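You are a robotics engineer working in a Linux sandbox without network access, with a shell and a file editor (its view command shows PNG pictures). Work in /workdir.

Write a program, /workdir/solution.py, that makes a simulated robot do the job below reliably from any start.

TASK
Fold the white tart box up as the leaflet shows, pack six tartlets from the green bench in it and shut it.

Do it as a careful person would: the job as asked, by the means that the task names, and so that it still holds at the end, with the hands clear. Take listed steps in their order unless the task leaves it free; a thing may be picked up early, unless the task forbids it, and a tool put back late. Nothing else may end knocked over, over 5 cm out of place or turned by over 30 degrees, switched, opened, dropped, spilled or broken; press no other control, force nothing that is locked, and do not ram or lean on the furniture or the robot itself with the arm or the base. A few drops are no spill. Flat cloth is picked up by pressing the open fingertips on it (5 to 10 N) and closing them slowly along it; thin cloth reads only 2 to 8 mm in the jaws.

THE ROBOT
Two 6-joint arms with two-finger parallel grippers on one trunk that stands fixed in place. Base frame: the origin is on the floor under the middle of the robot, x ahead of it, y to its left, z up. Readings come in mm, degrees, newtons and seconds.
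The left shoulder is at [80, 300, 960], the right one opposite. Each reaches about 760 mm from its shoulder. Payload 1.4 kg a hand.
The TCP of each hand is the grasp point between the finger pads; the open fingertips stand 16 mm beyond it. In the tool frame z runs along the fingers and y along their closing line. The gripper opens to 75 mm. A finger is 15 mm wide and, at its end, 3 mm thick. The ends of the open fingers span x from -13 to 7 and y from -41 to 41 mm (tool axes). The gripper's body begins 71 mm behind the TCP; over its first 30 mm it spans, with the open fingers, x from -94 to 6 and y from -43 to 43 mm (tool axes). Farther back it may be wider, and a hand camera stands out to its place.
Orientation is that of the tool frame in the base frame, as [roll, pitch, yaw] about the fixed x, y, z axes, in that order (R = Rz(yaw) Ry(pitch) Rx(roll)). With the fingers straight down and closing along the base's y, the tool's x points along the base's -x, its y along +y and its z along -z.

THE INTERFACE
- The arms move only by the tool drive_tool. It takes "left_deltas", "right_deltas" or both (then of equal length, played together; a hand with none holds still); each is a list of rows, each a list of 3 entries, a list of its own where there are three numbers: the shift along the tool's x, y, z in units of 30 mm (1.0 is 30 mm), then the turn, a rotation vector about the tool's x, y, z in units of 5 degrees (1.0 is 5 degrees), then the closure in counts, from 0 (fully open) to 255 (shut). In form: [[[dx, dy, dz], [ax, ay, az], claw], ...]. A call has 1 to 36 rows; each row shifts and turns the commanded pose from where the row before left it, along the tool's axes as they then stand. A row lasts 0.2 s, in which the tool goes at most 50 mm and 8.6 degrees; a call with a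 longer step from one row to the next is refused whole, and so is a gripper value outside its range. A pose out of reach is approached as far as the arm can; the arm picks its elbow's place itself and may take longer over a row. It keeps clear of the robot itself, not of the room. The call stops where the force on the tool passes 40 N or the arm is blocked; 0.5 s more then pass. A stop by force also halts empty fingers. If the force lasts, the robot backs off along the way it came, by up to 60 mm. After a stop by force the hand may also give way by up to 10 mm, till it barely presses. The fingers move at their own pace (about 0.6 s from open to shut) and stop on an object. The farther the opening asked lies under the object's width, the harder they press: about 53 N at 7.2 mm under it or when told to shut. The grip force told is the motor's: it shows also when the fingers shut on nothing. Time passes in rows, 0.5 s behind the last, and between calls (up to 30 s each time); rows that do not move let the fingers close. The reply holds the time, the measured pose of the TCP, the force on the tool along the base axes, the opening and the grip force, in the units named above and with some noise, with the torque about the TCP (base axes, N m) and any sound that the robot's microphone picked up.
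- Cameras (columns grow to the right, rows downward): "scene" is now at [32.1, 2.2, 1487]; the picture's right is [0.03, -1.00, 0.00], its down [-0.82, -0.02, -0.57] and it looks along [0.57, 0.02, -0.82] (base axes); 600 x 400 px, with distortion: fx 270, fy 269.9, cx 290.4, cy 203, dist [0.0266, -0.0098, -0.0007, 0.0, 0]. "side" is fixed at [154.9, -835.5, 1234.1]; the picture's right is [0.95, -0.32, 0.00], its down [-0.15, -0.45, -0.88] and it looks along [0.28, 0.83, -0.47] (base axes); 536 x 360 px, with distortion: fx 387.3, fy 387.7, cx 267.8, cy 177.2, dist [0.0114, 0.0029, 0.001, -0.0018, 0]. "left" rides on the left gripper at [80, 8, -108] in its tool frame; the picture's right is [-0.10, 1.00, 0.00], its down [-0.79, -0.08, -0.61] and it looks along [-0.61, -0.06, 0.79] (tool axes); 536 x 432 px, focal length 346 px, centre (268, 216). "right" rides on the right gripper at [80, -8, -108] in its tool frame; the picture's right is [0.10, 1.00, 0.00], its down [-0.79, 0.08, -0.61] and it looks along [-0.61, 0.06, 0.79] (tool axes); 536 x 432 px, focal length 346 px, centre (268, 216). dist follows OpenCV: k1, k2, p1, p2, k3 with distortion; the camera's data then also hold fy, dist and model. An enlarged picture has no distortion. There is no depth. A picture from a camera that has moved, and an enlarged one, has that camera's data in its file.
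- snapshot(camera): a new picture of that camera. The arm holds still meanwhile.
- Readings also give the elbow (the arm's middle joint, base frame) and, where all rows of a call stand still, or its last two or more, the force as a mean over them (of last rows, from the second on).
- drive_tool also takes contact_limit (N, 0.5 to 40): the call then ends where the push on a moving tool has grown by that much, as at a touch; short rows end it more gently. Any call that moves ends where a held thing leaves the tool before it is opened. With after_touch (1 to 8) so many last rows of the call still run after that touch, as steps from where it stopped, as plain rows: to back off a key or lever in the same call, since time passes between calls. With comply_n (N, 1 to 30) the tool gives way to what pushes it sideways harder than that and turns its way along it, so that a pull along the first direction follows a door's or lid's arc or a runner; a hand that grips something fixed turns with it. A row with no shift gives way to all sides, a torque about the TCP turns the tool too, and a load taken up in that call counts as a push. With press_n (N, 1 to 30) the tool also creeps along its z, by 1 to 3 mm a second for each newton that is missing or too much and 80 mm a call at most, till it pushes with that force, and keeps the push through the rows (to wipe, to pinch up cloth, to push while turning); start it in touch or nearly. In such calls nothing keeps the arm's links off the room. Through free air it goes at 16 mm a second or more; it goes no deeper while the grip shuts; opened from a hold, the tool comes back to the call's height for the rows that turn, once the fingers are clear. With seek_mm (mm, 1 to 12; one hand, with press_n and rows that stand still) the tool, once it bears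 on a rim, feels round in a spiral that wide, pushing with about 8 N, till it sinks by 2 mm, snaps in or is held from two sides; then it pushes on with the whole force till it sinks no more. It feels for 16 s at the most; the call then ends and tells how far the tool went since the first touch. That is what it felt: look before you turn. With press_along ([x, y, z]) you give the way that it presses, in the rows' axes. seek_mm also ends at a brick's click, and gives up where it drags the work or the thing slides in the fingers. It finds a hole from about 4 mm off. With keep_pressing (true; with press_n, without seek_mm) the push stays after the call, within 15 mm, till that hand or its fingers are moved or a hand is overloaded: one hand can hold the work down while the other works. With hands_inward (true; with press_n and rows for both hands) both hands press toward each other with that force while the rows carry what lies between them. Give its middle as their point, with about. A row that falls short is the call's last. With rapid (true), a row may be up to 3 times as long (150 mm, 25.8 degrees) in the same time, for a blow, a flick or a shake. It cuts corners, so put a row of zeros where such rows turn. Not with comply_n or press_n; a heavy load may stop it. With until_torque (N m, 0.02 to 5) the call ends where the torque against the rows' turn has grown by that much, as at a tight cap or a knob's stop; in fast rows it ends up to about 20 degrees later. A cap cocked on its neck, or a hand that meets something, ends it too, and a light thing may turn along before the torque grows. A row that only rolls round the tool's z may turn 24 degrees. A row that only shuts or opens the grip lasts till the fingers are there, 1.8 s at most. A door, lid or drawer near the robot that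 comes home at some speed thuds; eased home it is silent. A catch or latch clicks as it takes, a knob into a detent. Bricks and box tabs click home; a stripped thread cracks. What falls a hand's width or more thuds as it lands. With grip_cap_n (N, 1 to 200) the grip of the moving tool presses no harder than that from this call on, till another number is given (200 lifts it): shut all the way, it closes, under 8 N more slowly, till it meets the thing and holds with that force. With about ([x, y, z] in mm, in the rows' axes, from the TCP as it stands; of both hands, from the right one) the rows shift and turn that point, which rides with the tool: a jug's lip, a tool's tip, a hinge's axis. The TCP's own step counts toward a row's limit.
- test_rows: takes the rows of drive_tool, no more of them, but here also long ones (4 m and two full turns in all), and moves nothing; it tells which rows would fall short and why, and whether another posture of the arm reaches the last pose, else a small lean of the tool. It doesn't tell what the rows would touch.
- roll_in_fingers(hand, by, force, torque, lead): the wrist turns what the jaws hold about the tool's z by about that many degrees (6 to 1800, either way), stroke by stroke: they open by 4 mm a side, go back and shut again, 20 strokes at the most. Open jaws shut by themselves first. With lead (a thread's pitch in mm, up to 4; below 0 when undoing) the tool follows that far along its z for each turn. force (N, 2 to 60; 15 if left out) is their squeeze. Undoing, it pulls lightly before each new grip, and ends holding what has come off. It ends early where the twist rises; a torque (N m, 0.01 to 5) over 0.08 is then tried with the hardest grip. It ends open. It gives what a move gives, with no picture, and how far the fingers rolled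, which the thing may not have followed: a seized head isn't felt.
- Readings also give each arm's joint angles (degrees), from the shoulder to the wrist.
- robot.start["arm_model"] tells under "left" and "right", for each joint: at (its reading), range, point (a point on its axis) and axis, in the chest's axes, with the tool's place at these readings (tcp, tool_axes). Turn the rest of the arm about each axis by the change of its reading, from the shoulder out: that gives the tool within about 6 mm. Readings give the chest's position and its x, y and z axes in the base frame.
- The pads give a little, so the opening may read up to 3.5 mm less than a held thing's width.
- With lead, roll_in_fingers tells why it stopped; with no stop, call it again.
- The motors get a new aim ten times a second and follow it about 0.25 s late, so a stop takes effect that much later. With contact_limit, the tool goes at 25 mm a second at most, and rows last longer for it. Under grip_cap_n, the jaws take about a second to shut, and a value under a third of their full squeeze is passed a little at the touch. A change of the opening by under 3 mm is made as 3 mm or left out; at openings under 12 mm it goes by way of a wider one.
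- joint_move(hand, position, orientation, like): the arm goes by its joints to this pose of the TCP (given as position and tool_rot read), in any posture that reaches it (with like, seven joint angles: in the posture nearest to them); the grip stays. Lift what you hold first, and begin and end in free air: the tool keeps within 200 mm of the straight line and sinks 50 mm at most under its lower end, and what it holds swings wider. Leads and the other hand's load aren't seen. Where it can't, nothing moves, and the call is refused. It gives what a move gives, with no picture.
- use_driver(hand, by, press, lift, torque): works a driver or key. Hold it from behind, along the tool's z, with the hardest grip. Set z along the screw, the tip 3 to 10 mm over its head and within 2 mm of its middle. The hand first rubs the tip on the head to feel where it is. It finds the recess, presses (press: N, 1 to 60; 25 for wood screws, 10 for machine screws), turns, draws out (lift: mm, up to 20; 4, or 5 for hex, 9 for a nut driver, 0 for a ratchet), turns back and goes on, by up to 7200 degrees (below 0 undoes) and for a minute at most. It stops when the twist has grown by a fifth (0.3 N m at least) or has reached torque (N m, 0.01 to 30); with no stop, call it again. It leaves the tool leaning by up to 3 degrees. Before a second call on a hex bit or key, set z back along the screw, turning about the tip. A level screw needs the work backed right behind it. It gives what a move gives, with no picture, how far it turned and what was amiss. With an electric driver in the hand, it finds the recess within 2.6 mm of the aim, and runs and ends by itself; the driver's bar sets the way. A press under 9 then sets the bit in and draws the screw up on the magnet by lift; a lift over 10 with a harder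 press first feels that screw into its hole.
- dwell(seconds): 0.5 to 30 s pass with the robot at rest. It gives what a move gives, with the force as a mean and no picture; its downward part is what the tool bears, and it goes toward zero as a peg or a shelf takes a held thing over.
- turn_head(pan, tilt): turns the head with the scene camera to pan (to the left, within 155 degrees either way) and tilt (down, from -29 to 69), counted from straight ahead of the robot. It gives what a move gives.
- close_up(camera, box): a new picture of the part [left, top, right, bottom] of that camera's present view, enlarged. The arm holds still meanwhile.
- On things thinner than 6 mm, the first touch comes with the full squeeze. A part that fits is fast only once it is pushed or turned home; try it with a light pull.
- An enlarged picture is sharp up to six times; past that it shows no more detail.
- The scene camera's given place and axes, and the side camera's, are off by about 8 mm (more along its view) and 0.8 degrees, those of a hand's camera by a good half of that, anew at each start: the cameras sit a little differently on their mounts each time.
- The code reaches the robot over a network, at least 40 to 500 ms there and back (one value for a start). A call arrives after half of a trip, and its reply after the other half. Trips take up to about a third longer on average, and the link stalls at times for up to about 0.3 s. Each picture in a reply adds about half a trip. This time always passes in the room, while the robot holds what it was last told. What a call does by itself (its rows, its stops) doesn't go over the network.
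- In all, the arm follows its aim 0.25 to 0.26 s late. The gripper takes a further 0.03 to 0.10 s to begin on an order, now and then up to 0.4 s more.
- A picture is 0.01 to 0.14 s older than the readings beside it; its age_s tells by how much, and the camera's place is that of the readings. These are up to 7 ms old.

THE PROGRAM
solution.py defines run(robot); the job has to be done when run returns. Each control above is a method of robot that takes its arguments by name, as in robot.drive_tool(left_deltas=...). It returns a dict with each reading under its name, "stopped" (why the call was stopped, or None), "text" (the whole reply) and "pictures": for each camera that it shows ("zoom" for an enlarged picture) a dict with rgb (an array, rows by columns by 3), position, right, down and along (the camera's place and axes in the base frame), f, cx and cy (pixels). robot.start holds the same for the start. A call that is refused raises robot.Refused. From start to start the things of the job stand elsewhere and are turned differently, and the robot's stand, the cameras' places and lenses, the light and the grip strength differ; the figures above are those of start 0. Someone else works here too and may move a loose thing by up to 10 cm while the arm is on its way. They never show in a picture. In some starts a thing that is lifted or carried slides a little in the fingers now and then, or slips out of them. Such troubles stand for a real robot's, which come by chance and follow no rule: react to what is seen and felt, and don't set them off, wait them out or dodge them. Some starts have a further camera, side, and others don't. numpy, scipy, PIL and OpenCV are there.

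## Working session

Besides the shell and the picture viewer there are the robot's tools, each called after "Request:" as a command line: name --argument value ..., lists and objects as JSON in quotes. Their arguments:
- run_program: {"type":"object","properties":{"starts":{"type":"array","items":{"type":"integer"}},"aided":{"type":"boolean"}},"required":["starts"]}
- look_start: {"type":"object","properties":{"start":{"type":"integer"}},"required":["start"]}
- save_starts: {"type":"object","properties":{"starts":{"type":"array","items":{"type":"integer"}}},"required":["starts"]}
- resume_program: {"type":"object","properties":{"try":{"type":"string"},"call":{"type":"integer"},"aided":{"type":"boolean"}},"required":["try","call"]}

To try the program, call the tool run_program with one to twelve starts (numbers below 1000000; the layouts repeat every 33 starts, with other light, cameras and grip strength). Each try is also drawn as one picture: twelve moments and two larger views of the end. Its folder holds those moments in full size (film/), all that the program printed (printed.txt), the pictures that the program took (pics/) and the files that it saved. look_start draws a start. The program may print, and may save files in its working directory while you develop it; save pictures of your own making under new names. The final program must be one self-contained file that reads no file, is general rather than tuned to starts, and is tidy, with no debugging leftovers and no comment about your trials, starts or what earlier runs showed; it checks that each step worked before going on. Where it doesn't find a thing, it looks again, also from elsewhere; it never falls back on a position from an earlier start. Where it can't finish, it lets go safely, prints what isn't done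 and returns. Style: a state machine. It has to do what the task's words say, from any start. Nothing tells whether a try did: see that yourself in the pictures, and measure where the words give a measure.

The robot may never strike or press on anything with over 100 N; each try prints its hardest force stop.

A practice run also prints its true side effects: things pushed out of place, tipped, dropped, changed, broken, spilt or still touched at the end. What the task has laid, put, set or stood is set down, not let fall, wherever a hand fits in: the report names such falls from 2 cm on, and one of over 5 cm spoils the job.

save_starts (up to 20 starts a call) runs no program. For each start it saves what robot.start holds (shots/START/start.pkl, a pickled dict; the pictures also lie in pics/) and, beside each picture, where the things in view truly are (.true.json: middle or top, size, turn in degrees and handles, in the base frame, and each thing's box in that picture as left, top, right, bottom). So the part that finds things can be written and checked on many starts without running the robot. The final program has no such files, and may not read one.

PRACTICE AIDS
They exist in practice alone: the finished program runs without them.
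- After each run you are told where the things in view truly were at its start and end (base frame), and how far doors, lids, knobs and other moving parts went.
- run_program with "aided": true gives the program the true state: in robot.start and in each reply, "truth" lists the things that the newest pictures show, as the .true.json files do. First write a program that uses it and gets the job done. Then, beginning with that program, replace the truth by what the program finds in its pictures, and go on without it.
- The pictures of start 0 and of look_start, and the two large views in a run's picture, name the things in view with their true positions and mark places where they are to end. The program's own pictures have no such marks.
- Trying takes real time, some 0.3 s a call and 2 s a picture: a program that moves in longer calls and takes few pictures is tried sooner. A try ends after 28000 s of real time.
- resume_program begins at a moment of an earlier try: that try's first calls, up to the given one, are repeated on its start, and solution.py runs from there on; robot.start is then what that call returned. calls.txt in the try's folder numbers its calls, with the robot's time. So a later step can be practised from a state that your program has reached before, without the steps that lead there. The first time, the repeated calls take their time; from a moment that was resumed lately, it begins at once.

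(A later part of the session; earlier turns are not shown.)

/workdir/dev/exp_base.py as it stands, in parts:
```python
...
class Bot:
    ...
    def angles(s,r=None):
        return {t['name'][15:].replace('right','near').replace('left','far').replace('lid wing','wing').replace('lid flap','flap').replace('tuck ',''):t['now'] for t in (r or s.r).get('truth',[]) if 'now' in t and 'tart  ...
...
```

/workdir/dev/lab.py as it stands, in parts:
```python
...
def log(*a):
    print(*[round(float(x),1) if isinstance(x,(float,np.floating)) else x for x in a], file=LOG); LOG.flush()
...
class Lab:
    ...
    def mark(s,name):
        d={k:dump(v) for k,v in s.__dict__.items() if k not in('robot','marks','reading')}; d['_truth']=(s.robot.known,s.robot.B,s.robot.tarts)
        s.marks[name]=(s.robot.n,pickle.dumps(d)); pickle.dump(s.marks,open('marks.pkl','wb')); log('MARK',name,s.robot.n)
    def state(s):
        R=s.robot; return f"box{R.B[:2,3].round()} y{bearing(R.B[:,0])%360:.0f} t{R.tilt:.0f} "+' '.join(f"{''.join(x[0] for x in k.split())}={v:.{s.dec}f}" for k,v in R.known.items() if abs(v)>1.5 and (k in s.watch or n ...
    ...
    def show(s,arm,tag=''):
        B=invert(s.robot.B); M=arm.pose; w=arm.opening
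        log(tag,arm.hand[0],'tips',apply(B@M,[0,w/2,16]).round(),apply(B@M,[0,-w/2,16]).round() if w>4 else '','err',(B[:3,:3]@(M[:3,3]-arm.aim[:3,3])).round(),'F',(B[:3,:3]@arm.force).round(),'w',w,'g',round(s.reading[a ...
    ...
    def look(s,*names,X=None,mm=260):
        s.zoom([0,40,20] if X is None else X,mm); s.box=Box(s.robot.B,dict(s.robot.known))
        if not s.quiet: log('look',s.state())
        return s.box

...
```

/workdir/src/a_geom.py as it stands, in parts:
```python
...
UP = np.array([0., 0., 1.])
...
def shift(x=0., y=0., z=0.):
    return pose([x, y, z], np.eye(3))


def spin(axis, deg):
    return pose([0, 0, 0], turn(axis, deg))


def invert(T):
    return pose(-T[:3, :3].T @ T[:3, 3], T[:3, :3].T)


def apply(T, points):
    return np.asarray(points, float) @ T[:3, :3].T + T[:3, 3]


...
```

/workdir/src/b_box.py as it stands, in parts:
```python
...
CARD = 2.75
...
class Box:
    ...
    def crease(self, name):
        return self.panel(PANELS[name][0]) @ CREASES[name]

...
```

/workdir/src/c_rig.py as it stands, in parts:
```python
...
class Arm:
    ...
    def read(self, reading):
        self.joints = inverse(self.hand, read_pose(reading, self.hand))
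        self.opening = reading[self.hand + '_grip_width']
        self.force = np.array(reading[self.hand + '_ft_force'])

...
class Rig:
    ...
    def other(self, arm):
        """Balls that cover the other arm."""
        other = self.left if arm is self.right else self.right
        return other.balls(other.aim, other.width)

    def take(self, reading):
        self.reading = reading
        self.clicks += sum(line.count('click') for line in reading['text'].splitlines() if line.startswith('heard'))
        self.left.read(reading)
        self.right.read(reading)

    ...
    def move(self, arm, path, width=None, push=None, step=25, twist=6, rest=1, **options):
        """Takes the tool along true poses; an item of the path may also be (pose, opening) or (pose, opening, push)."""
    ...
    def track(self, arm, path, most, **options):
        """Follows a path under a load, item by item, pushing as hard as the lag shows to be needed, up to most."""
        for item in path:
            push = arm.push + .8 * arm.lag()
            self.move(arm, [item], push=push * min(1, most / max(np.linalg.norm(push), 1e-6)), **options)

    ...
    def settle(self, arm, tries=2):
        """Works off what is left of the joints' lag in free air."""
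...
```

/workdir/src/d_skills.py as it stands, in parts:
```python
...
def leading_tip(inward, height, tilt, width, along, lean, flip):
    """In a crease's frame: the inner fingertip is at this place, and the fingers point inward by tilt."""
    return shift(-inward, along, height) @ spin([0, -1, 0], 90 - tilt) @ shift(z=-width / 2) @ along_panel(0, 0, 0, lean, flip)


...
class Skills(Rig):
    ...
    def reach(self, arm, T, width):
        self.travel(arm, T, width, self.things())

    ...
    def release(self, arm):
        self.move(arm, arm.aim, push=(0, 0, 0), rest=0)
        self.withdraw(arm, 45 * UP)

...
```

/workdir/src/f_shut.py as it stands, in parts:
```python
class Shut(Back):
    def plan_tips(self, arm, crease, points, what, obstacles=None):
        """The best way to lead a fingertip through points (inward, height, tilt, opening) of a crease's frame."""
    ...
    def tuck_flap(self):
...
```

```bash
cd /workdir; cat src/e_back.py src/f_shut.py dev/lab.py dev/x0.py dev/x.py dev/mk.sh dev/dry.py dev/last.sh dev/off.py
```

```text
class Back(Skills):
    def plan_grip(self, arm, walls, places):
        """A pose in which the jaws pinch one of these walls and can hold the tray at places: (place, balls to keep clear of)."""
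        def place(choice):
            wall, *grip = choice
            return self.box.crease(wall) @ along_panel(90, 30, *grip)

        def score(choice):
            T = place(choice)
            rooms = [arm.room(T, 24, self.other(arm)), arm.room(shift(z=45) @ T, 24)]
            rooms += [arm.room(P @ invert(self.box.place) @ T, 3, balls) for P, balls in places]
            return min(*rooms, 12) - .03 * abs(choice[2]) - .01 * abs(choice[1]) if min(rooms) > 3 else None

        choice = best([(wall, along, lean, flip) for wall in walls for along in (-35, -18, 0, 18, 35) for lean in (-50, -40, -30, -20, 20, 30, 40, 50)
                       for flip in (1, -1)], score, 'holding the tray')
        log('grip', choice, score(choice))
        return place(choice)

    def grip(self, arm, T, what, width=24, clear=40):
        """Comes down on an upright wall and pinches it."""
        self.reach(arm, shift(z=clear + 10) @ T, width)
        self.move(arm, shift(z=clear - 5) @ T)
        self.settle(arm)
        self.move(arm, T, step=7)
        self.move(arm, T, width=0, rest=4)
        if not 1 < arm.opening < 13:
            raise Setback(f'the jaws did not close on the {what}')

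    def ungrip(self, arm, width=24):
        self.move(arm, arm.aim, width=width, push=(0, 0, 0), rest=3, grip_cap_n=200)
        self.withdraw(arm, 50 * UP)

    def raise_back(self):
        """Rolls the tray over its back crease while the lid lies on the bench, and sets it down again."""
        arm, box = self.right, self.box
        hinge = box.crease('back wall')

        def poses(choice, angles):
            slide, wall, *grip = choice
            T = box.crease(wall) @ along_panel(90, 28, 0, *grip)
            return [hinge @ shift(-slide * a / 90, 0, -min(a / 8, 4)) @ spin([0, 1, 0], a) @ invert(hinge) @ T for a in angles]

        def score(choice):
            room = min(arm.room(T, 9, self.other(arm)) for T in poses(choice, range(0, 91, 15)))
            return min(room, 12) - .1 * abs(choice[2]) - .02 * choice[0] if room > 3 else None

        choice = best([(slide, wall, lean, flip) for slide in (60, 120) for wall in ('near side', 'far side')
                       for lean in (-30, -15, 15, 30) for flip in (1, -1)], score, 'raising the back wall')
        log('back', choice, score(choice))
        self.grip(arm, poses(choice, [0])[0], choice[1])
        self.move(arm, poses(choice, np.linspace(0, 45, 10)), step=14, twist=5); self.show(arm, '45'); self.look()
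        self.move(arm, poses(choice, np.linspace(45, 90, 10)), step=14, twist=5); self.show(arm, '90'); self.look()
        self.take(self.robot.dwell(seconds=20))
        self.move(arm, poses(choice, np.linspace(90, 0, 19)), step=14, twist=5); self.show(arm, '0')
        self.ungrip(arm)

    def plan_lid_fold(self, box, name, target, obstacles=None):
        """Poses in which the right hand pinches a wing from its upper end or the flap from its edge, and turns it to target."""
        arm, start = self.right, box.angles[name]

        def place(choice, angle, part):
            _, tilt, (along, lean, flip) = choice
            crease = box.bent({'back wall': box.angles['back wall'] + tilt * part}).crease(name)
            if name == 'flap':
                return crease @ along_panel(angle, 22, along, lean, flip)
            up = 1 if name == 'near wing' else -1
            return crease @ along_panel(angle, 29, up * along, up * lean, up)

        def poses(choice, count):
            first = start + choice[0]
            return [place(choice, first + t * (target - first), t) for t in np.linspace(0, 1, count)]

        def score(choice):
            path = poses(choice, 7)
            room = min(arm.room(T, 20, obstacles) for T in path + [path[0] @ shift(z=-50), place(choice, sprung(target), 0) @ shift(z=-45)])
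            return min(room, 10) - .15 * choice[0] - .06 * abs(choice[1]) - .02 * abs(choice[2][0]) if room > 3 else None

        if name == 'flap':
            choices = [(ahead, tilt, (along, lean, flip)) for ahead in (0, 15, 30) for tilt in (0, -15, -30) for along in (0, -40, 40)
                       for lean in (0, -25, 25) for flip in (1, -1)]
        else:
            choices = [(ahead, tilt, (38, lean, 1)) for ahead in (0, 15, 30) for tilt in (0, 15, 30) for lean in (72, 62, 82)]
        choice = best(choices, score, 'folding the ' + name)
        log(name, choice, score(choice))
        return choice, poses(choice, 20), lambda angle, part: place(choice, angle, part)

    def fold_on_lid(self, name, target, dwell):
        arm, start = self.right, self.box.angles[name]
        choice, path, place = self.plan_lid_fold(self.box, name, target, self.other(arm))
        entry = pose(place(start + choice[0] / 3, 0)[:3, 3], path[0][:3, :3])
        width = 30 + .7 * choice[0]
        self.reach(arm, entry @ shift(z=-50), width)
        self.move(arm, entry @ shift(z=-32))
        self.settle(arm)
        self.move(arm, entry, step=6); self.show(arm, 'in')
        self.move(arm, (path[0], 0), step=3, rest=3); self.show(arm, 'shut')
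        if not 1 < arm.opening < 8:
            raise Setback(f'the jaws did not close on the {name}')
        self.move(arm, path, twist=8); self.show(arm, 'top'); self.look()
        if dwell:
            self.take(self.robot.dwell(seconds=dwell))
        rest = sprung(target) * (1.1 if dwell else 1)
        self.move(arm, [place(target + t * (rest - target), 1 - t) for t in np.linspace(0, 1, 10)], twist=8)
        self.let_go(arm, 30, 45)

    def carry_tray(self, arm, target):
        """Sets the tray that the arm holds down at target."""
        start, grip = self.box.place, invert(self.box.place) @ arm.aim
        self.move(arm, [shift(z=3) @ blend(start, target, t) @ grip for t in np.linspace(0, 1, 10)] + [target @ grip], step=15, twist=4)
        self.box = Box(target, self.box.angles)


class Shut(Back):
    def plan_tips(self, arm, crease, points, what, obstacles=None):
        """The best way to lead a fingertip through points (inward, height, tilt, opening) of a crease's frame."""
        def score(choice):
            room = min(arm.room(crease @ leading_tip(*point, *choice), abs(point[3]), obstacles) for point in points)
            return min(room, 10) - .1 * abs(choice[1]) - .05 * abs(choice[0]) if room > 3 else None

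        choice = best([(along, lean, flip) for along in (0, -30, 30) for lean in (0, -12, 12, -24, 24, -36, 36) for flip in (1, -1)], score, what)
        log(what, choice, score(choice))
        return choice

    def shut_lid(self):
        left, right, box = self.left, self.right, self.box
        back, front = box.crease('back wall'), box.crease('front wall')
        forward = -back[:3, 0]
        arc = [(45 * sin(a) - 4.4 * cos(a), 49.6 + 45 * cos(a) + 4.4 * sin(a), 45, 56) for a in (0, 15, 30, 45, 58, 70)]
        points = [(-205, 130, 45, 56), (-150, 80, 45, 56), (-80, 90, 45, 56)] + arc
        grip = self.plan_tips(right, back, points, 'pushing the lid over')
        path = [back @ leading_tip(*point, *grip) for point in points]
        stops = [(-45, 70, 60, 0), (-20, 41, 60, 0), (-4, 39, 60, 0)]
        choice = self.plan_tips(left, front, stops, 'backing the front wall', right.sweep(path, 56))
        stop = [front @ leading_tip(*point, *choice) for point in stops]
        self.reach(left, stop[0], 0)
        self.move(left, stop[1])
        self.settle(left)
        self.move(left, stop[2], step=6)
        self.reach(right, path[0], 56)
        self.move(right, path[1:3], step=15); self.show(right, 'under')
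        self.move(right, path[3], step=15, push=2 * forward); self.show(right, 'upright')
        self.move(left, left.aim, push=-2 * forward)
        for T in path[4:] + path[-1:]:
            self.track(right, [T], 7, step=8); self.look(); self.show(right, 'arc' + str(right.push))
        self.move(right, right.aim, push=right.push - forward * (right.push @ forward - .5)); self.look(); self.show(right, 'eased')
        self.move(left, stop[0], push=(0, 0, 0), rest=0)
        self.look(); self.mark('lid')
        self.tuck_flap()

    def tuck_flap(self):
        left, right = self.left, self.right
        front = self.box.crease('front wall')
        points = [(-45, 90, 35, -75), (-30, 64, 35, -75), (-10, 62, 35, -75), (4, 60, 33, -70), (15, 58, 30, -62), (15, 58, 20, -52), (15, 58, 10, -45),
                  (-9, 53, 10, -55), (-9, 43, 10, -55)]
        choice = self.plan_tips(left, front, points, 'tucking the flap in', self.other(left))
        items = [(front @ leading_tip(*point, *choice), -point[3]) for point in points]
        self.reach(left, *items[0])
        self.move(left, items[1:2])
        self.settle(left); self.look(); self.show(left, 'ready')
        for item in items[2:5] + items[4:]:
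            self.track(left, [item], 9, step=6); self.look(); self.show(left, 'tuck' + str(left.push))
        self.mark('tucked')
        self.move(right, right.aim @ shift(z=-50), push=(0, 0, 0)); self.look()
        self.take(self.robot.dwell(seconds=30))
        self.release(left); self.look()
        self.take(self.robot.dwell(seconds=10)); self.look()
import pickle
LOG = open('log.txt', 'w')
np.set_printoptions(precision=1, suppress=True, linewidth=200)
def log(*a):
    print(*[round(float(x),1) if isinstance(x,(float,np.floating)) else x for x in a], file=LOG); LOG.flush()
CAL0={'right':([-0.08,0.3,0.4,0.3,-0.1,-2.3],[4,.8,-2.2,-.08,-.75,0]),'left':([.9,.55,-.34,-3.55,.04,.19],[-9.2,4,-2.1,.18,-.9,0])}
RESUME=None;PITCHED=1;TRACE=8
class Counter:
    def __init__(s,robot,n): s._r=robot; s.n=n; s.start=robot.start; s.Refused=robot.Refused; s.known={}; s.B=None; s.tilt=0; s.tarts=[]; s.note(robot.start)
    def note(s,r):
        for t in r.get('truth',[]):
            if 'now' in t and 'tart box' in t['name']:
                s.known[t['name'][15:].replace('right','near').replace('left','far').replace('lid wing','wing').replace('lid flap','flap').replace('tuck ','')]=t['now']
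            if t['name']=='white tart box': s.B=pose([t['centre'][0],t['centre'][1],750],turn(UP,t['yaw'])) if t['tilt']<6 else pose(t['centre'],turn(UP,t['yaw'])@turn([1,0,0],t['tilt']*PITCHED))@shift(z=-1.4); s.tilt=t['tilt']
        ta=[t['centre'] for t in r.get('truth',[]) if t['name']=='tartlet']
        if len(ta)==6: s.tarts=ta
        for l in r.get('text','').split('\n'):
            if any(k in l for k in('sound','hear','click','short','thud')): log('  !!',l[:160])
    def __getattr__(s,k):
        f=getattr(s._r,k)
        def g(**kw):
            s.n+=1; B=s.B; r=f(**kw); s.note(r)
            if B is not None and np.linalg.norm(s.B[:3,3]-B[:3,3])>TRACE:
                import traceback
                log('  ~moved',(s.B[:2,3]-B[:2,3]).round(),k,[f.name+':'+str(f.lineno) for f in traceback.extract_stack() if f.name not in('g','send','move','run','main','<module>','withdraw') and 'solution' in f.filename][-2:])
            return r
        return g
def dump(o):
    if isinstance(o,(Arm,Box)): return (type(o).__name__,{k:dump(v) for k,v in o.__dict__.items()})
    return o
def undump(o):
    if isinstance(o,tuple) and len(o)==2 and isinstance(o[0],str) and o[0] in('Arm','Box'):
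        x=object.__new__(globals()[o[0]]); x.__dict__.update({k:undump(v) for k,v in o[1].items()}); return x
    return o
class Lab:
    "mixin for experiments: truth in place of vision, marks for resuming"
    def begin(s,robot):
        s.marks={}
        if RESUME:
            d=pickle.loads(RESUME[1]); s.robot=Counter(robot,RESUME[0]); s.robot.known,s.robot.B,s.robot.tarts=d.pop('_truth')
            s.__dict__.update({k:undump(v) for k,v in d.items()}); s.reading=robot.start; return False
        s.robot=Counter(robot,0); Rig.__init__(s,s.robot)
        s.cam={k:v for k,v in robot.start['pictures']['scene'].items() if k!='rgb'}
        for arm in(s.left,s.right):
            o,m=CAL0[arm.hand]; c=arm_base(arm.hand); arm.offsets=np.array(o); arm.mount=shift(*c)@pose(m[:3],from_rotvec(m[3:]))@shift(*-c)
        s.box=Box(s.robot.B); return True
    def mark(s,name):
        d={k:dump(v) for k,v in s.__dict__.items() if k not in('robot','marks','reading')}; d['_truth']=(s.robot.known,s.robot.B,s.robot.tarts)
        s.marks[name]=(s.robot.n,pickle.dumps(d)); pickle.dump(s.marks,open('marks.pkl','wb')); log('MARK',name,s.robot.n)
    def state(s):
        R=s.robot; return f"box{R.B[:2,3].round()} y{bearing(R.B[:,0])%360:.0f} t{R.tilt:.0f} "+' '.join(f"{''.join(x[0] for x in k.split())}={v:.{s.dec}f}" for k,v in R.known.items() if abs(v)>1.5 and (k in s.watch or not s.watch))
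    watch=();dec=0
    def show(s,arm,tag=''):
        B=invert(s.robot.B); M=arm.pose; w=arm.opening
        log(tag,arm.hand[0],'tips',apply(B@M,[0,w/2,16]).round(),apply(B@M,[0,-w/2,16]).round() if w>4 else '','err',(B[:3,:3]@(M[:3,3]-arm.aim[:3,3])).round(),'F',(B[:3,:3]@arm.force).round(),'w',w,'g',round(s.reading[arm.hand+'_gripper_force']),s.state())
    def zoom(s,X,mm=150):
        p=s.cam; d=apply(s.robot.B,X)-p['position']; z=d@p['along']; u=p['cx']+p['f']*(d@p['right'])/z; v=p['cy']+p['f']*(d@p['down'])/z; k=p['f']*mm/z
        return s.robot.close_up(camera='scene',box=[float(max(u-k,0)),float(max(v-k*2/3,0)),float(min(u+k,600)),float(min(v+k*2/3,400))])
    quiet=False
    def look(s,*names,X=None,mm=260):
        s.zoom([0,40,20] if X is None else X,mm); s.box=Box(s.robot.B,dict(s.robot.known))
        if not s.quiet: log('look',s.state())
        return s.box

def run(robot):
    import traceback
    s=X();s.begin(robot)
    try: s.main()
    except (Exception,SystemExit) as e: log('FAILED',repr(e)[:200],[f.name+':'+str(f.lineno) for f in traceback.extract_tb(e.__traceback__)][1:])
class X(Lab,Shut):
    def __init__(s): pass
    def side(s,name,W=None,target=135):
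        for i in range(5):
            s.look()
            plan=s.plan_pinch(name,(0,-40,40),target,s.box.place if W is None else W)
            if plan: return s.fold(name,plan)
            s.prise(name,(0,-40,40))
        raise SystemExit
    def front_ear(s,name,spots):
        s.look();c,P=s.plan_ear(name)
        T=s.plan_press(s.left,apply(s.box.place,spots),s.right.sweep(P,20))
        s.reach(s.right,shift(z=15)@P[-2],30)
        s.press(s.left,T,0,10);s.show(s.left,'hold');s.look()
        s.fold_ear(name,c);s.release(s.left);s.reach(s.left,pose([330,130,900],frame([0,-.3,-1],[-1,.3,0])),0);s.look()
    def back_ear(s,name,wall):
        s.look();c,P=s.plan_ear(name,155,(90,))
        T=s.plan_grip(s.left,[wall],[(s.box.place,s.right.sweep(P,10))])
        s.park();s.reach(s.right,shift(y=-60,z=50)@P[0],30)
        s.grip(s.left,T,wall);s.show(s.left,'hold');s.look()
        s.fold_ear(name,c,155,15);s.ungrip(s.left);s.look()
    def park(s): s.reach(s.left,pose([330,130,900],frame([0,-.3,-1],[-1,.3,0])),s.left.width)
def main(s):
    s.watch=('near back ear','back wall','lid','flap');s.quiet=True
    s.shut_lid();log(s.state())
#!/bin/sh
# usage: mk.sh [run mark]  -> builds solution.py from src + lab + x.py
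cd /workdir; python3 - "$@" <<'PY'
import sys,pickle,glob
src=''.join(open(f).read() for f in sorted(glob.glob('src/[a-y]_*.py')))+open('dev/lab.py').read()
if len(sys.argv)>2:
    d=glob.glob(f'runs/{sys.argv[1]}*')[0];m=pickle.load(open(d+'/marks.pkl','rb'))[sys.argv[2]];src+=f'\nRESUME={m!r}\n';print(d[5:],m[0])
src+=open('dev/x0.py').read()+open('dev/x.py').read()+'\nX.main=main\n';open('solution.py','w').write(src);compile(src,'solution.py','exec')
PY
# dry run of solution.py (built with a mark): no physics, arms go where they are told
import sys,traceback
src=open('/workdir/solution.py').read().replace("open('log.txt', 'w')","sys.stdout")
exec(src)
class Fake:
    Refused=Exception
    start={'text':'','left_gripper_force':0,'right_gripper_force':0}
    def __getattr__(s,k): return lambda **kw:{'text':''}
def send(s,arm,commands,**k): arm.joints=arm.goal.copy(); arm.opening=max(arm.width,2.2)
X.send=send;X.take=lambda s,r:None;X.mark=lambda s,n:log('mark',n);X.show=lambda *a:None
X.look=lambda s,*a,**k:s.box
s=X();s.begin(Fake())
s.main()
#!/bin/sh
cd /workdir; cat $(ls -d runs/* | tail -1)/log.txt | sed 's/  */ /g; s/\[ /[/g; s/ \]/]/g; s/\.\([] ]\)/\1/g'
import glob,sys
exec(''.join(open(f).read() for f in sorted(glob.glob('/workdir/src/[a-y]_*.py')))+open('/workdir/dev/lab.py').read().replace("open('log.txt', 'w')","sys.stdout"))
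class FakeRobot: start=pickle.load(open('/workdir/shots/0/start.pkl','rb'))
def offline(cls=None):
    s=(cls or Skills)(FakeRobot);s.left.goal=s.left.solve(pose([300,350,950],frame([0,0,-1],[-1,0,0])));return s
```

```bash
cd /workdir; ls runs | tail -5; ls runs/079*; ls runs/079*/film; ls pics | head; cat runs/079*/log.txt | cut -c1-220; cat shots/0/pics/000_scene.true.json | head -c 3000
```

```text
075_start0
076_start0
077_start0
078_start0
079_start0
calls.txt
film
film.png
log.txt
marks.pkl
pics
printed.txt
solution.py
00_689s.png
01_689s.png
02_728s.png
03_728s.png
04_728s.png
05_728s.png
06_768s.png
07_768s.png
08_768s.png
09_768s.png
10_776s.png
11_776s.png
pushing the lid over (0, -12, -1) 8.8
backing the front wall (0, 0, 1) 10.0
under r tips [  3. 162.  91.] [  3. 202.  52.] err [ 2. -2. -0.] F [-6.  6. -2.] w 55.9 g 0 box[ 415. -165.] y169 t0 nbe=90 bw=54 f=56
upright r tips [ 6. 85. 99.] [  5. 123.  59.] err [ 2. -5.  2.] F [-7.  6. -2.] w 55.9 g 0 box[ 417. -165.] y169 t0 nbe=90 bw=88 l=4 f=56
arc[-0.3  0.7  0.3] r tips [ 5. 77. 98.] [  5. 116.  58.] err [ 2. -0.  2.] F [-5.  5. -2.] w 55.9 g 0 box[ 417. -165.] y169 t0 nbe=90 bw=90 l=6 f=56
arc[ 0.   1.  -0.4] r tips [ 3. 70. 92.] [  4. 110.  53.] err [-1.  4.  1.] F [-5.  7.  1.] w 55.9 g 0 box[ 417. -165.] y170 t0 nbe=90 bw=91 l=15 f=56
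arc[ 0.6  2.9 -1.7] r tips [ 2. 57. 86.] [ 2. 97. 47.] err [-1.  1.  1.] F [0. 6. 4.] w 55.9 g 0 box[ 417. -165.] y169 t0 nbe=91 bw=91 l=32 f=56
arc[ 0.7  3.8 -2.1] r tips [ 3. 48. 79.] [ 3. 88. 40.] err [-0. -1.  1.] F [-1.  6.  6.] w 55.9 g 0 box[ 417. -165.] y169 t0 nbe=91 bw=91 l=48 f=56
arc[ 0.2  3.3 -1.7] r tips [ 3. 42. 73.] [ 3. 81. 33.] err [ 0. -2.  2.] F [-2.  5.  6.] w 55.9 g 0 box[ 417. -165.] y169 t0 nbe=91 bw=91 l=60 f=56
arc[-0.5  2.6 -1.4] r tips [ 3. 42. 72.] [ 3. 81. 33.] err [ 0. -2.  2.] F [-1.  4.  4.] w 55.9 g 0 box[ 417. -165.] y169 t0 nbe=91 bw=91 l=60 f=56
eased r tips [ 3. 42. 72.] [ 4. 82. 32.] err [ 0. -2.  1.] F [-1.  2.  6.] w 56.2 g 1 box[ 417. -165.] y169 t0 nbe=91 bw=91 l=61 f=56
MARK lid 338
tucking the flap in (0, 24, 1) 7.6
ready l tips [   1. -104.   66.] [  2. -43. 109.] err [1. 7. 1.] F [-8.  3. -1.] w 75.1 g 0 box[ 417. -167.] y169 t0 nbe=89 bw=86 l=73 f=56
tuck[-0.6  1.4  1.2] l tips [ -0. -94.  62.] [ -1. -32. 105.] err [-1. -3. -2.] F [11. -5.  1.] w 75.1 g 0 box[ 417. -167.] y169 t0 nbe=89 bw=86 l=73 f=56
tuck[-0.3  0.9  1.1] l tips [ -2. -78.  62.] [ -2. -18. 101.] err [-2. -0.  1.] F [ 9. -7.  1.] w 72.2 g 0 box[ 417. -167.] y169 t0 nbe=89 bw=86 l=73 f=56
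tuck[-0.1  0.6  0.8] l tips [ -3. -74.  64.] [ -4. -19.  95.] err [-4. -7.  4.] F [ 9. -9.  3.] w 62.5 g 4 box[ 417. -167.] y169 t0 nbe=89 bw=86 l=72 f=56
tuck[ 0.6 -1.3 -1.3] l tips [ -3. -74.  62.] [ -4. -19.  93.] err [-4. -7.  3.] F [ 11. -10.   4.] w 63.3 g 6 box[ 417. -167.] y169 t0 nbe=89 bw=85 l=74 f=54
tuck[ 1.2 -3.  -3. ] l tips [ -1. -54.  91.] [ -3.  -4. 116.] err [-10.   8.  35.] F [ 13. -15.  10.] w 56.2 g 32 box[ 423. -166.] y166 t0 nbe=89 bw=82 l=63 f=72
  ~moved [12.  5.] drive_tool ['tuck_flap:1032', 'track:447']
tuck[ 3.7 -2.2 -7.9] l tips [ -3. -25. 115.] [ -4.  22. 134.] err [-22.  27.  60.] F [ 13. -14.  17.] w 50.3 g 46 box[ 435. -160.] y164 t0 nbe=89 bw=74 l=57 f=87
tuck[ 3.9  0.5 -8.1] l tips [ -7. -36. 101.] [-10.  18. 121.] err [-31.  33.  50.] F [-3.  3. 11.] w 57.7 g 20 box[ 439. -155.] y163 t0 nbe=94 bw=77 l=59 f=90
FAILED Setback('stopped in row 4 (left hand): the arm was blocked; the commanded pose is now the measured one') ['main:1133', 'shut_lid:1019', 'tuck_flap:1032', 'track:447', 'move:441', 'send:416']
{"time_s": 0.0, "things": [{"name": "white tart box", "centre": [441.0, -94.0, 751.0], "size": [208.0, 158.0, 3.0], "yaw": 165.0, "tilt": 0, "foot_top_z": [750.0, 753.0], "box": [292, 212, 357, 268]}, {"name": "tartlet", "centre": [388.0, 171.0, 760.0], "size": [49.0, 49.0, 19.0], "yaw": -89.0, "tilt": 0, "foot_top_z": [750.0, 769.0], "box": [231, 235, 247, 250]}, {"name": "white tart box inside", "top": [441.0, -96.0, 753.0], "size": [181.0, 121.0], "yaw": 165.0}, {"name": "tartlet", "centre": [389.0, 295.0, 760.0], "size": [49.0, 49.0, 19.0], "yaw": -41.0, "tilt": 0, "foot_top_z": [750.0, 769.0], "box": [190, 233, 206, 249]}, {"name": "tartlet", "centre": [580.0, 150.0, 760.0], "size": [49.0, 49.0, 19.0], "yaw": 87.0, "tilt": 0, "foot_top_z":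 [750.0, 769.0], "box": [246, 186, 261, 199]}, {"name": "tartlet", "centre": [463.0, 152.0, 760.0], "size": [49.0, 49.0, 19.0], "yaw": -25.0, "tilt": 0, "foot_top_z": [750.0, 769.0], "box": [241, 214, 256, 229]}, {"name": "tartlet", "centre": [619.0, 256.0, 760.0], "size": [49.0, 49.0, 19.0], "yaw": 123.0, "tilt": 0, "foot_top_z": [750.0, 769.0], "box": [218, 177, 232, 189]}, {"name": "tartlet", "centre": [482.0, 294.0, 760.0], "size": [49.0, 49.0, 19.0], "yaw": 22.0, "tilt": 0, "foot_top_z": [750.0, 769.0], "box": [197, 208, 213, 223]}, {"name": "white tart box right side", "centre": [317.0, -60.0, 751.0], "moves": "turns", "axis": [0.26, 0.96, 0.0], "pivot": [341.0, -67.0, 751.0], "now": 0.0, "shut_open": [90.0, 0.0], "box": [288, 254, 339, 286]}, {"name": "white tart box right back ear", "centre": [290.0, -160.0, 751.0], "handles": [[288.0, -181.0, 751.0]], "moves": "turns", "axis": [-0.96, 0.26, 0.0], "pivot": [296.0, -133.0, 751.0], "now": 0.0, "shut_open": [90.0, 0.0], "box": [342, 273, 363, 290]}, {"name": "white tart box right front ear", "centre": [345.0, 41.0, 751.0], "handles": [[355.0, 62.0, 751.0]], "moves": "turns", "axis": [0.96, -0.26, 0.0], "pivot": [336.0, 13.0, 751.0], "now": -0.0, "shut_open": [90.0, 0.0], "box": [270, 250, 293, 269]}, {"name": "white tart box back wall", "centre": [414.0, -194.0, 751.0], "moves": "turns", "axis": [-0.96, 0.26, 0.0], "pivot": [420.0, -170.0, 751.0], "now": -0.0, "shut_open": [90.0, 0.0], "box": [346, 212, 372, 275]}, {"name": "white tart box right lid wing", "centre": [273.0, -261.0, 751.0], "handles": [[256.0, -268.0, 751.0]], "moves": "turns", "axis": [0.26, 0.96, 0.0], "pivot": [292.0, -263.0, 751.0], "now": 0.0, "shut_open": [90.0, 0.0], "box": [364, 274, 414, 302]}, {"name": "white tart box front wall", "centre":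 [468.0, 6.0, 751.0], "moves": "turns", "axis": [0.96, -0.26, 0.0], "pivot": [462.0, -18.0, 751.0], "now": -0.0, "shut_open": [90.0, 0.0], "box": [277, 196, 311, 254]}, {"name": "white tart box wall top", "centre": [476.0, 33.0, 751.0], "moves": "turns", "axis": [0.96, -0.26, 0.0], "pivot": [475.0, 30.0, 751.0], "now": -0.0, "shut_open": [90.0, 0.0], "box": [275, 196, 296, 249]}, {"name": "white tart box inner wall", "centre": [483.0, 59.0, 
```

View /workdir/start0/pics/000_scene.png

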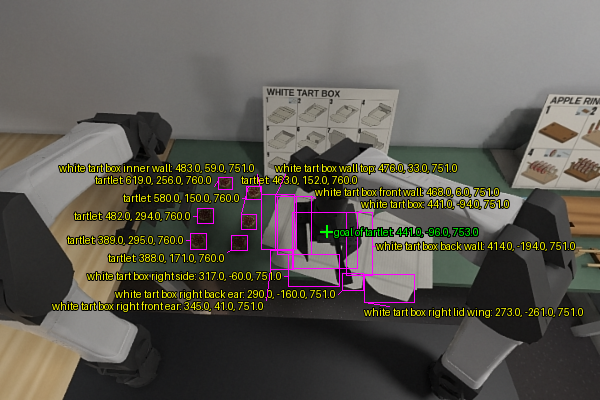

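```bash
cd /workdir; ls runs/079*/pics; cat dev/mont.py; python3 dev/mont.py 3 500 $(ls runs/079*/pics/*.png | tail -9)
```

```text
375_zoom.json
375_zoom.png
387_zoom.json
387_zoom.png
389_zoom.json
389_zoom.png
391_zoom.json
391_zoom.png
393_zoom.json
393_zoom.png
395_zoom.json
395_zoom.png
397_zoom.json
397_zoom.png
399_zoom.json
399_zoom.png
401_zoom.json
401_zoom.png
406_zoom.json
406_zoom.png
408_zoom.json
408_zoom.png
410_zoom.json
410_zoom.png
412_zoom.json
412_zoom.png
415_zoom.json
415_zoom.png
417_zoom.json
417_zoom.png
419_zoom.json
419_zoom.png
421_zoom.json
421_zoom.png
import sys,glob
from PIL import Image, ImageDraw
def mont(files,out='/workdir/m.png',cols=3,w=None):
    ims=[Image.open(f).convert('RGB') for f in files]
    if w: ims=[m.resize((w,int(m.height*w/m.width)),Image.LANCZOS) for m in ims]
    W=max(m.width for m in ims);H=max(m.height for m in ims)
    cols=min(cols,len(ims))
    M=Image.new('RGB',(W*cols,H*((len(ims)+cols-1)//cols)))
    for i,(m,f) in enumerate(zip(ims,files)):
        ImageDraw.Draw(m).text((3,3),f.split('/')[-1],fill=(255,255,0)); M.paste(m,((i%cols)*W,(i//cols)*H))
    M.save(out)
if __name__=='__main__':
    cols=int(sys.argv[1]); w=int(sys.argv[2]) or None
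    mont(sys.argv[3:],cols=cols,w=w)
```

View /workdir/m.png

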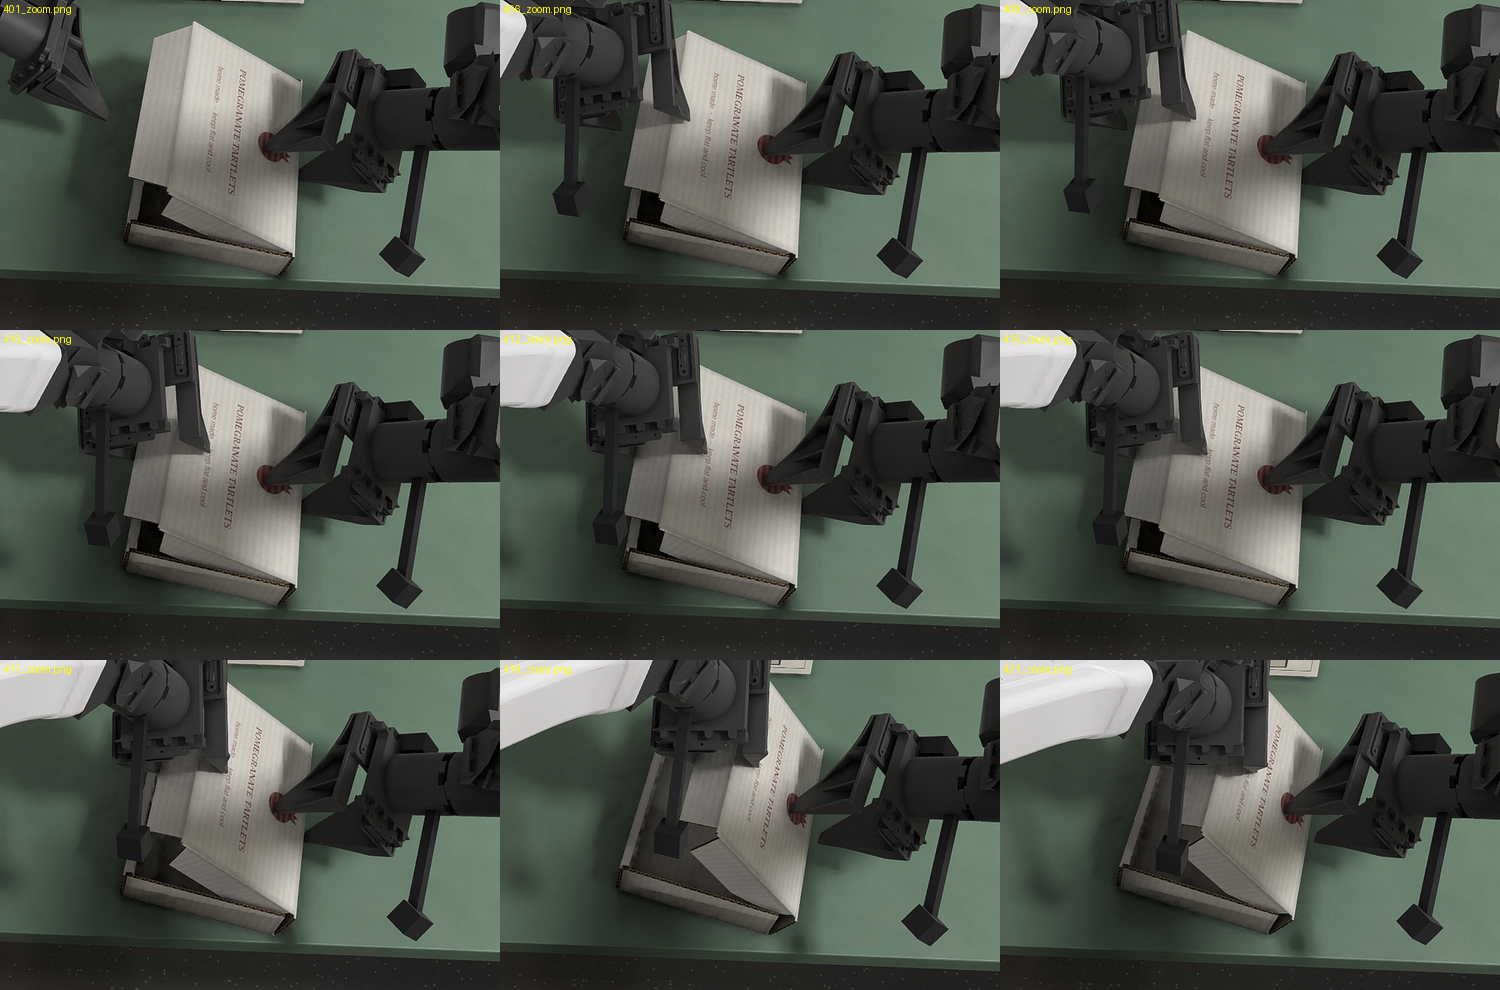

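```bash
cd /workdir; python3 - <<'E'
s=open('src/f_shut.py').read()
i=s.index('    def tuck_flap(self):')
s=s[:i]+'''    def tuck_flap(self):
        left, right = self.left, self.right
        front = self.box.crease('front wall')
        x, _, z = apply(invert(front) @ self.box.crease('flap') @ spin([0, -1, 0], self.box.angles['flap']), [22, 0, -CARD / 2])
        log('flap at', x, z)
        points = [(-x - 40, z + 30, 55, 0), (-x - 8, z + 8, 55, 0), (-x, z, 55, 0), (8, 76, 57, 0), (15, 70, 60, 0), (17, 66, 60, 0), (17, 60, 60, 0)]
        choice = self.plan_tips(left, front, points, 'tucking the flap in', self.other(left))
        items = [front @ leading_tip(*point, *choice) for point in points]
        self.reach(left, items[0], 0)
        self.move(left, items[1])
        self.settle(left); self.look(); self.show(left, 'ready')
        for item in items[2:6] + items[5:]:
            self.track(left, [item], 7, step=6); self.look(); self.show(left, 'tuck' + str(left.push))
        self.mark('tucked')
        self.move(right, right.aim, push=right.push - 4 * UP); self.look(); self.show(right, 'down')
        self.move(left, [front @ leading_tip(-5, 70, 60, 0, *choice), front @ leading_tip(-5, 110, 45, 0, *choice)], push=(0, 0, 0)); self.look(); self.show(left, 'off')
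        self.move(left, [front @ leading_tip(25, 110, 45, 0, *choice), front @ leading_tip(22, 48, 45, 0, *choice)], push=-4 * UP, step=8); self.look(); self.show(left, 'pressed')
        self.mark('pressed')
        self.move(right, right.aim @ shift(z=-50), push=(0, 0, 0)); self.look(); self.show(left, 'alone')
        self.release(left); self.look(); log(self.state())
        self.take(self.robot.dwell(seconds=10)); self.look(); log(self.state())
        self.take(self.robot.dwell(seconds=30)); self.look()
'''
open('src/f_shut.py','w').write(s)
E
cat > dev/x.py <<'E'
def main(s):
    s.watch=('near back ear','back wall','lid','flap');s.quiet=True
    s.look();s.tuck_flap();log(s.state())
E
dev/mk.sh 079 lid; python3 dev/dry.py
```

```text
079_start0 338
flap at -8.0 111.3
tucking the flap in (0, 0, 1) 10.0
mark tucked
mark pressed
box[ 417. -165.] y169 t0 nbe=91 bw=90 l=61 f=56
box[ 417. -165.] y169 t0 nbe=91 bw=90 l=61 f=56
box[ 417. -165.] y169 t0 nbe=91 bw=90 l=61 f=56
```

Request:
resume_program --try "079_start0" --call 338 --aided true

```text
start 0: the program ran to its end; ended at 823 s after 33 calls; force stops 0; side effects: tart box lid is still touched; picture: runs/080_start0/film.png
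truly, at the start (base frame, mm): white tart box middle [441.0, -94.0, 751.0], turned 165.0 degrees; tartlet middle [388.0, 171.0, 760.0], turned -89.0 degrees; white tart box inside top [441.0, -96.0, 753.0], turned 165.0 degrees; tartlet middle [389.0, 295.0, 760.0], turned -41.0 degrees; tartlet middle [580.0, 150.0, 760.0], turned 87.0 degrees; tartlet middle [463.0, 152.0, 760.0], turned -25.0 degrees; tartlet middle [619.0, 256.0, 760.0], turned 123.0 degrees; tartlet middle [482.0, 294.0, 760.0], turned 22.0 degrees; white tart box right side middle [317.0, -60.0, 751.0], turned to 0.0 degrees (shut 90.0, open 0.0); white tart box right back ear middle [290.0, -160.0, 751.0], turned to 0.0 degrees (shut 90.0, open 0.0); white tart box right front ear middle [345.0, 41.0, 751.0], turned to -0.0 degrees (shut 90.0, open 0.0); white tart box back wall middle [414.0, -194.0, 751.0], turned to -0.0 degrees (shut 90.0, open 0.0); white tart box right lid wing middle [273.0, -261.0, 751.0], turned to 0.0 degrees (shut 90.0, open 0.0); white tart box front wall middle [468.0, 6.0, 751.0], turned to -0.0 degrees (shut 90.0, open 0.0); white tart box wall top middle [476.0, 33.0, 751.0], turned to -0.0 degrees (shut 90.0, open 0.0); white tart box inner wall middle [483.0, 59.0, 751.0], turned to -0.0 degrees (shut 90.0, open 0.0)
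truly, at the end (base frame, mm): white tart box middle [420.0, -173.0, 752.0], turned 166.0 degrees; tartlet middle [388.0, 171.0, 760.0], turned -89.0 degrees; white tart box inside top [420.0, -175.0, 753.0], turned 166.0 degrees; tartlet middle [389.0, 295.0, 760.0], turned -41.0 degrees; tartlet middle [580.0, 150.0, 760.0], turned 87.0 degrees; tartlet middle [463.0, 152.0, 760.0], turned -25.0 degrees; tartlet middle [619.0, 256.0, 760.0], turned 123.0 degrees; white tart box lid middle [404.0, -239.0, 862.0], turned to 52.9 degrees (shut 90.0, open 0.0); white tart box wall top middle [438.0, -99.0, 801.0], turned to 76.1 degrees (shut 90.0, open 0.0); white tart box back wall middle [399.0, -261.0, 774.0], turned to 63.7 degrees (shut 90.0, open 0.0); white tart box inner wall middle [437.0, -103.0, 778.0], turned to 102.9 degrees (shut 90.0, open 0.0); white tart box front wall middle [439.0, -96.0, 776.0], turned to 89.6 degrees (shut 90.0, open 0.0); white tart box right lid wing middle [312.0, -197.0, 856.0], turned to 90.7 degrees (shut 90.0, open 0.0); white tart box right back ear middle [328.0, -229.0, 776.0], turned to 89.2 degrees (shut 90.0, open 0.0); white tart box right front ear middle [366.0, -82.0, 776.0], turned to 89.6 degrees (shut 90.0, open 0.0); white tart box lid flap middle [417.0, -187.0, 930.0], turned to 56.2 degrees (shut 90.0, open 0.0)
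truly, parts that move: white tart box right side turns from 90 (shut) to 0 (open) degrees: 0 at the start, 0 to 90.2 on the way, 90.2 at the end; white tart box right back ear turns from 90 (shut) to 0 (open) degrees: 0 at the start, 0 to 91.4 on the way, 89.2 at the end; white tart box right front ear turns from 90 (shut) to 0 (open) degrees: -0 at the start, -0 to 90 on the way, 89.6 at the end; white tart box back wall turns from 90 (shut) to 0 (open) degrees: -0 at the start, -0 to 90.6 on the way, 63.7 at the end; white tart box right lid wing turns from 90 (shut) to 0 (open) degrees: 0 at the start, 0 to 91 on the way, 90.7 at the end; white tart box front wall turns from 90 (shut) to 0 (open) degrees: -0 at the start, -0 to 90.5 on the way, 89.6 at the end; white tart box wall top turns from 90 (shut) to 0 (open) degrees: -0 at the start, -0 to 76.1 on the way, 76.1 at the end; white tart box inner wall turns from 90 (shut) to 0 (open) degrees: -0 at the start, -0 to 102.9 on the way, 102.9 at the end
```

```bash
cd /workdir; dev/last.sh
```

```text
flap at -8.0 111.3
tucking the flap in (0, 0, 1) 10.0
ready l tips [-2 -78 122] err [-1 1 1] F [-13 2 -2] w 0.0 g 40 box[416 -165] y169 t0 nbe=91 bw=90 l=61 f=56
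tuck[-0.3 0.4 0] l tips [2 -75 106] err [3 -4 -7] F [2 -3 3] w 0.0 g 40 box[416 -165] y169 t0 nbe=91 bw=90 l=62 f=58
tuck[-0.1 0.3 0.3] l tips [0 -75 79] err [1 -2 2] F [0 -1 4] w 0.0 g 40 box[416 -167] y169 t0 nbe=91 bw=89 l=70 f=76
tuck[0.5 -1 -0.3] l tips [2 -69 70] err [0 -2 -2] F [-0 -3 4] w 0.0 g 41 box[417 -168] y168 t0 nbe=91 bw=86 l=77 f=81
tuck[1 -2.3 -0.3] l tips [2 -68 68] err [-3 -2 0] F [6 -5 4] w 0.0 g 40 box[419 -169] y167 t0 nbe=90 bw=86 l=77 f=83
tuck[1.1 -3.4 -0.6] l tips [-3 -65 70] err [-8 -0 3] F [2 -5 4] w 0.0 g 41 box[419 -169] y167 t0 nbe=89 bw=86 l=77 f=85
tuck[0 -2.3 -1] l tips [1 -67 62] err [-4 -1 0] F [1 -4 4] w 0.0 g 40 box[419 -169] y167 t0 nbe=89 bw=86 l=78 f=89
MARK tucked 356
down r tips [4 42 62] [4 83 24] err [2 2 -7] F [-0 1 6] w 56.2 g 1 box[418 -169] y167 t0 nbe=89 bw=86 l=78 f=89
off l tips [6 -85 100] err [1 3 -12] F [11 -2 -0] w 0.0 g 41 box[418 -169] y167 t0 nbe=89 bw=86 l=78 f=89
pressed l tips [9 -69 53] err [5 -8 4] F [0 -3 11] w 0.0 g 41 box[418 -169] y167 t0 nbe=89 bw=86 l=78 f=90
MARK pressed 362
alone l tips [8 -68 53] err [2 -5 3] F [-2 -2 10] w 0.0 g 41 box[419 -172] y167 t0 nbe=89 bw=65 l=53 f=56
box[420 -173] y166 t0 nbe=89 bw=65 l=53 f=56
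box[420 -173] y166 t0 nbe=89 bw=65 l=53 f=56
box[420 -173] y166 t0 nbe=89 bw=64 l=53 f=56
```

```bash
cd /workdir; python3 - <<'E'
s=open('src/f_shut.py').read()
s=s.replace("(8, 76, 57, 0), (15, 70, 60, 0), (17, 66, 60, 0), (17, 60, 60, 0)]","(18, 97, 57, 0), (27, 90, 60, 0), (25, 78, 60, 0), (21, 66, 60, 0), (20, 60, 60, 0)]")
s=s.replace("for item in items[2:6] + items[5:]:","for item in items[2:]:")
open('src/f_shut.py','w').write(s)
E
dev/mk.sh 079 lid
```

```text
079_start0 338
```

Request:
resume_program --try "079_start0" --call 338 --aided true

```text
start 0: the program ran to its end; ended at 824 s after 33 calls; force stops 0; side effects: tart box lid is still touched; picture: runs/081_start0/film.png
truly, at the start (base frame, mm): white tart box middle [441.0, -94.0, 751.0], turned 165.0 degrees; tartlet middle [388.0, 171.0, 760.0], turned -89.0 degrees; white tart box inside top [441.0, -96.0, 753.0], turned 165.0 degrees; tartlet middle [389.0, 295.0, 760.0], turned -41.0 degrees; tartlet middle [580.0, 150.0, 760.0], turned 87.0 degrees; tartlet middle [463.0, 152.0, 760.0], turned -25.0 degrees; tartlet middle [619.0, 256.0, 760.0], turned 123.0 degrees; tartlet middle [482.0, 294.0, 760.0], turned 22.0 degrees; white tart box right side middle [317.0, -60.0, 751.0], turned to 0.0 degrees (shut 90.0, open 0.0); white tart box right back ear middle [290.0, -160.0, 751.0], turned to 0.0 degrees (shut 90.0, open 0.0); white tart box right front ear middle [345.0, 41.0, 751.0], turned to -0.0 degrees (shut 90.0, open 0.0); white tart box back wall middle [414.0, -194.0, 751.0], turned to -0.0 degrees (shut 90.0, open 0.0); white tart box right lid wing middle [273.0, -261.0, 751.0], turned to 0.0 degrees (shut 90.0, open 0.0); white tart box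 front wall middle [468.0, 6.0, 751.0], turned to -0.0 degrees (shut 90.0, open 0.0); white tart box wall top middle [476.0, 33.0, 751.0], turned to -0.0 degrees (shut 90.0, open 0.0); white tart box inner wall middle [483.0, 59.0, 751.0], turned to -0.0 degrees (shut 90.0, open 0.0)
truly, at the end (base frame, mm): white tart box middle [416.0, -174.0, 752.0], turned 166.0 degrees; tartlet middle [388.0, 171.0, 760.0], turned -89.0 degrees; white tart box inside top [416.0, -176.0, 753.0], turned 166.0 degrees; tartlet middle [389.0, 295.0, 760.0], turned -41.0 degrees; tartlet middle [580.0, 150.0, 760.0], turned 87.0 degrees; tartlet middle [463.0, 152.0, 760.0], turned -25.0 degrees; tartlet middle [482.0, 294.0, 760.0], turned 22.0 degrees; white tart box lid middle [400.0, -237.0, 862.0], turned to 52.1 degrees (shut 90.0, open 0.0); white tart box wall top middle [435.0, -101.0, 801.0], turned to 75.6 degrees (shut 90.0, open 0.0); white tart box back wall middle [394.0, -261.0, 774.0], turned to 65.4 degrees (shut 90.0, open 0.0); white tart box inner wall middle [434.0, -104.0, 778.0], turned to 103.3 degrees (shut 90.0, open 0.0); white tart box front wall middle [436.0, -97.0, 776.0], turned to 89.6 degrees (shut 90.0, open 0.0); white tart box right lid wing middle [308.0, -195.0, 856.0], turned to 90.6 degrees (shut 90.0, open 0.0); white tart box right back ear middle [323.0, -229.0, 776.0], turned to 89.3 degrees (shut 90.0, open 0.0); white tart box right front ear middle [363.0, -82.0, 776.0], turned to 89.6 degrees (shut 90.0, open 0.0); white tart box lid flap middle [413.0, -185.0, 930.0], turned to 56.2 degrees (shut 90.0, open 0.0)
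truly, parts that move: white tart box right side turns from 90 (shut) to 0 (open) degrees: 0 at the start, 0 to 90.2 on the way, 90.2 at the end; white tart box right back ear turns from 90 (shut) to 0 (open) degrees: 0 at the start, 0 to 91.4 on the way, 89.3 at the end; white tart box right front ear turns from 90 (shut) to 0 (open) degrees: -0 at the start, -0 to 90 on the way, 89.6 at the end; white tart box back wall turns from 90 (shut) to 0 (open) degrees: -0 at the start, -0 to 90.5 on the way, 65.4 at the end; white tart box right lid wing turns from 90 (shut) to 0 (open) degrees: 0 at the start, 0 to 91 on the way, 90.6 at the end; white tart box front wall turns from 90 (shut) to 0 (open) degrees: -0 at the start, -0 to 90.5 on the way, 89.6 at the end; white tart box wall top turns from 90 (shut) to 0 (open) degrees: -0 at the start, -0 to 76 on the way, 75.6 at the end; white tart box inner wall turns from 90 (shut) to 0 (open) degrees: -0 at the start, -0 to 103.3 on the way, 103.3 at the end
```

```bash
cd /workdir; dev/last.sh
```

```text
flap at -8.0 111.3
tucking the flap in (0, 0, 1) 10.0
ready l tips [-2 -78 124] err [-1 1 3] F [0 0 -5] w 0.0 g 40 box[416 -165] y169 t0 nbe=91 bw=90 l=61 f=56
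tuck[-0.1 -0 -0.2] l tips [-1 -73 107] err [0 -1 -6] F [11 -4 2] w 0.0 g 40 box[416 -165] y169 t0 nbe=91 bw=90 l=62 f=58
tuck[0.2 0.1 0.1] l tips [-2 -67 98] err [-1 -6 -0] F [-1 -3 4] w 0.0 g 40 box[416 -165] y169 t0 nbe=91 bw=90 l=64 f=74
tuck[0.8 -2.5 -0.5] l tips [-9 -57 92] err [-7 -4 1] F [-1 -4 4] w 0.0 g 41 box[416 -165] y169 t0 nbe=91 bw=85 l=73 f=87
tuck[-0 -3.4 -0.9] l tips [-4 -59 76] err [-4 -4 -4] F [-1 -4 4] w 0.0 g 40 box[417 -166] y169 t0 nbe=91 bw=85 l=74 f=97
tuck[-0.3 -4 -1] l tips [-3 -59 66] err [-3 -0 -1] F [-1 -3 4] w 0.0 g 41 box[417 -166] y169 t0 nbe=91 bw=85 l=74 f=100
tuck[-0.5 -3.8 -0.8] l tips [-0 -60 58] err [-1 -0 -3] F [-1 -3 3] w 0.0 g 40 box[417 -166] y169 t0 nbe=91 bw=85 l=74 f=90
MARK tucked 356
down r tips [3 43 66] [4 84 27] err [1 1 -4] F [0 2 9] w 56.2 g 2 box[417 -166] y169 t0 nbe=91 bw=85 l=74 f=90
off l tips [1 -88 88] err [-1 -3 -23] F [7 -3 -3] w 0.0 g 41 box[417 -166] y168 t0 nbe=90 bw=88 l=69 f=40
pressed l tips [2 -76 49] err [0 -16 0] F [3 -5 12] w 0.0 g 41 box[417 -167] y168 t0 nbe=89 bw=86 l=77 f=71
MARK pressed 362
alone l tips [3 -76 49] err [-1 -13 -0] F [2 -4 9] w 0.0 g 41 box[416 -171] y166 t0 nbe=89 bw=66 l=51 f=56
box[416 -176] y166 t0 nbe=89 bw=68 l=52 f=56
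box[416 -174] y166 t0 nbe=89 bw=66 l=52 f=56
box[416 -174] y166 t0 nbe=89 bw=65 l=52 f=56
```

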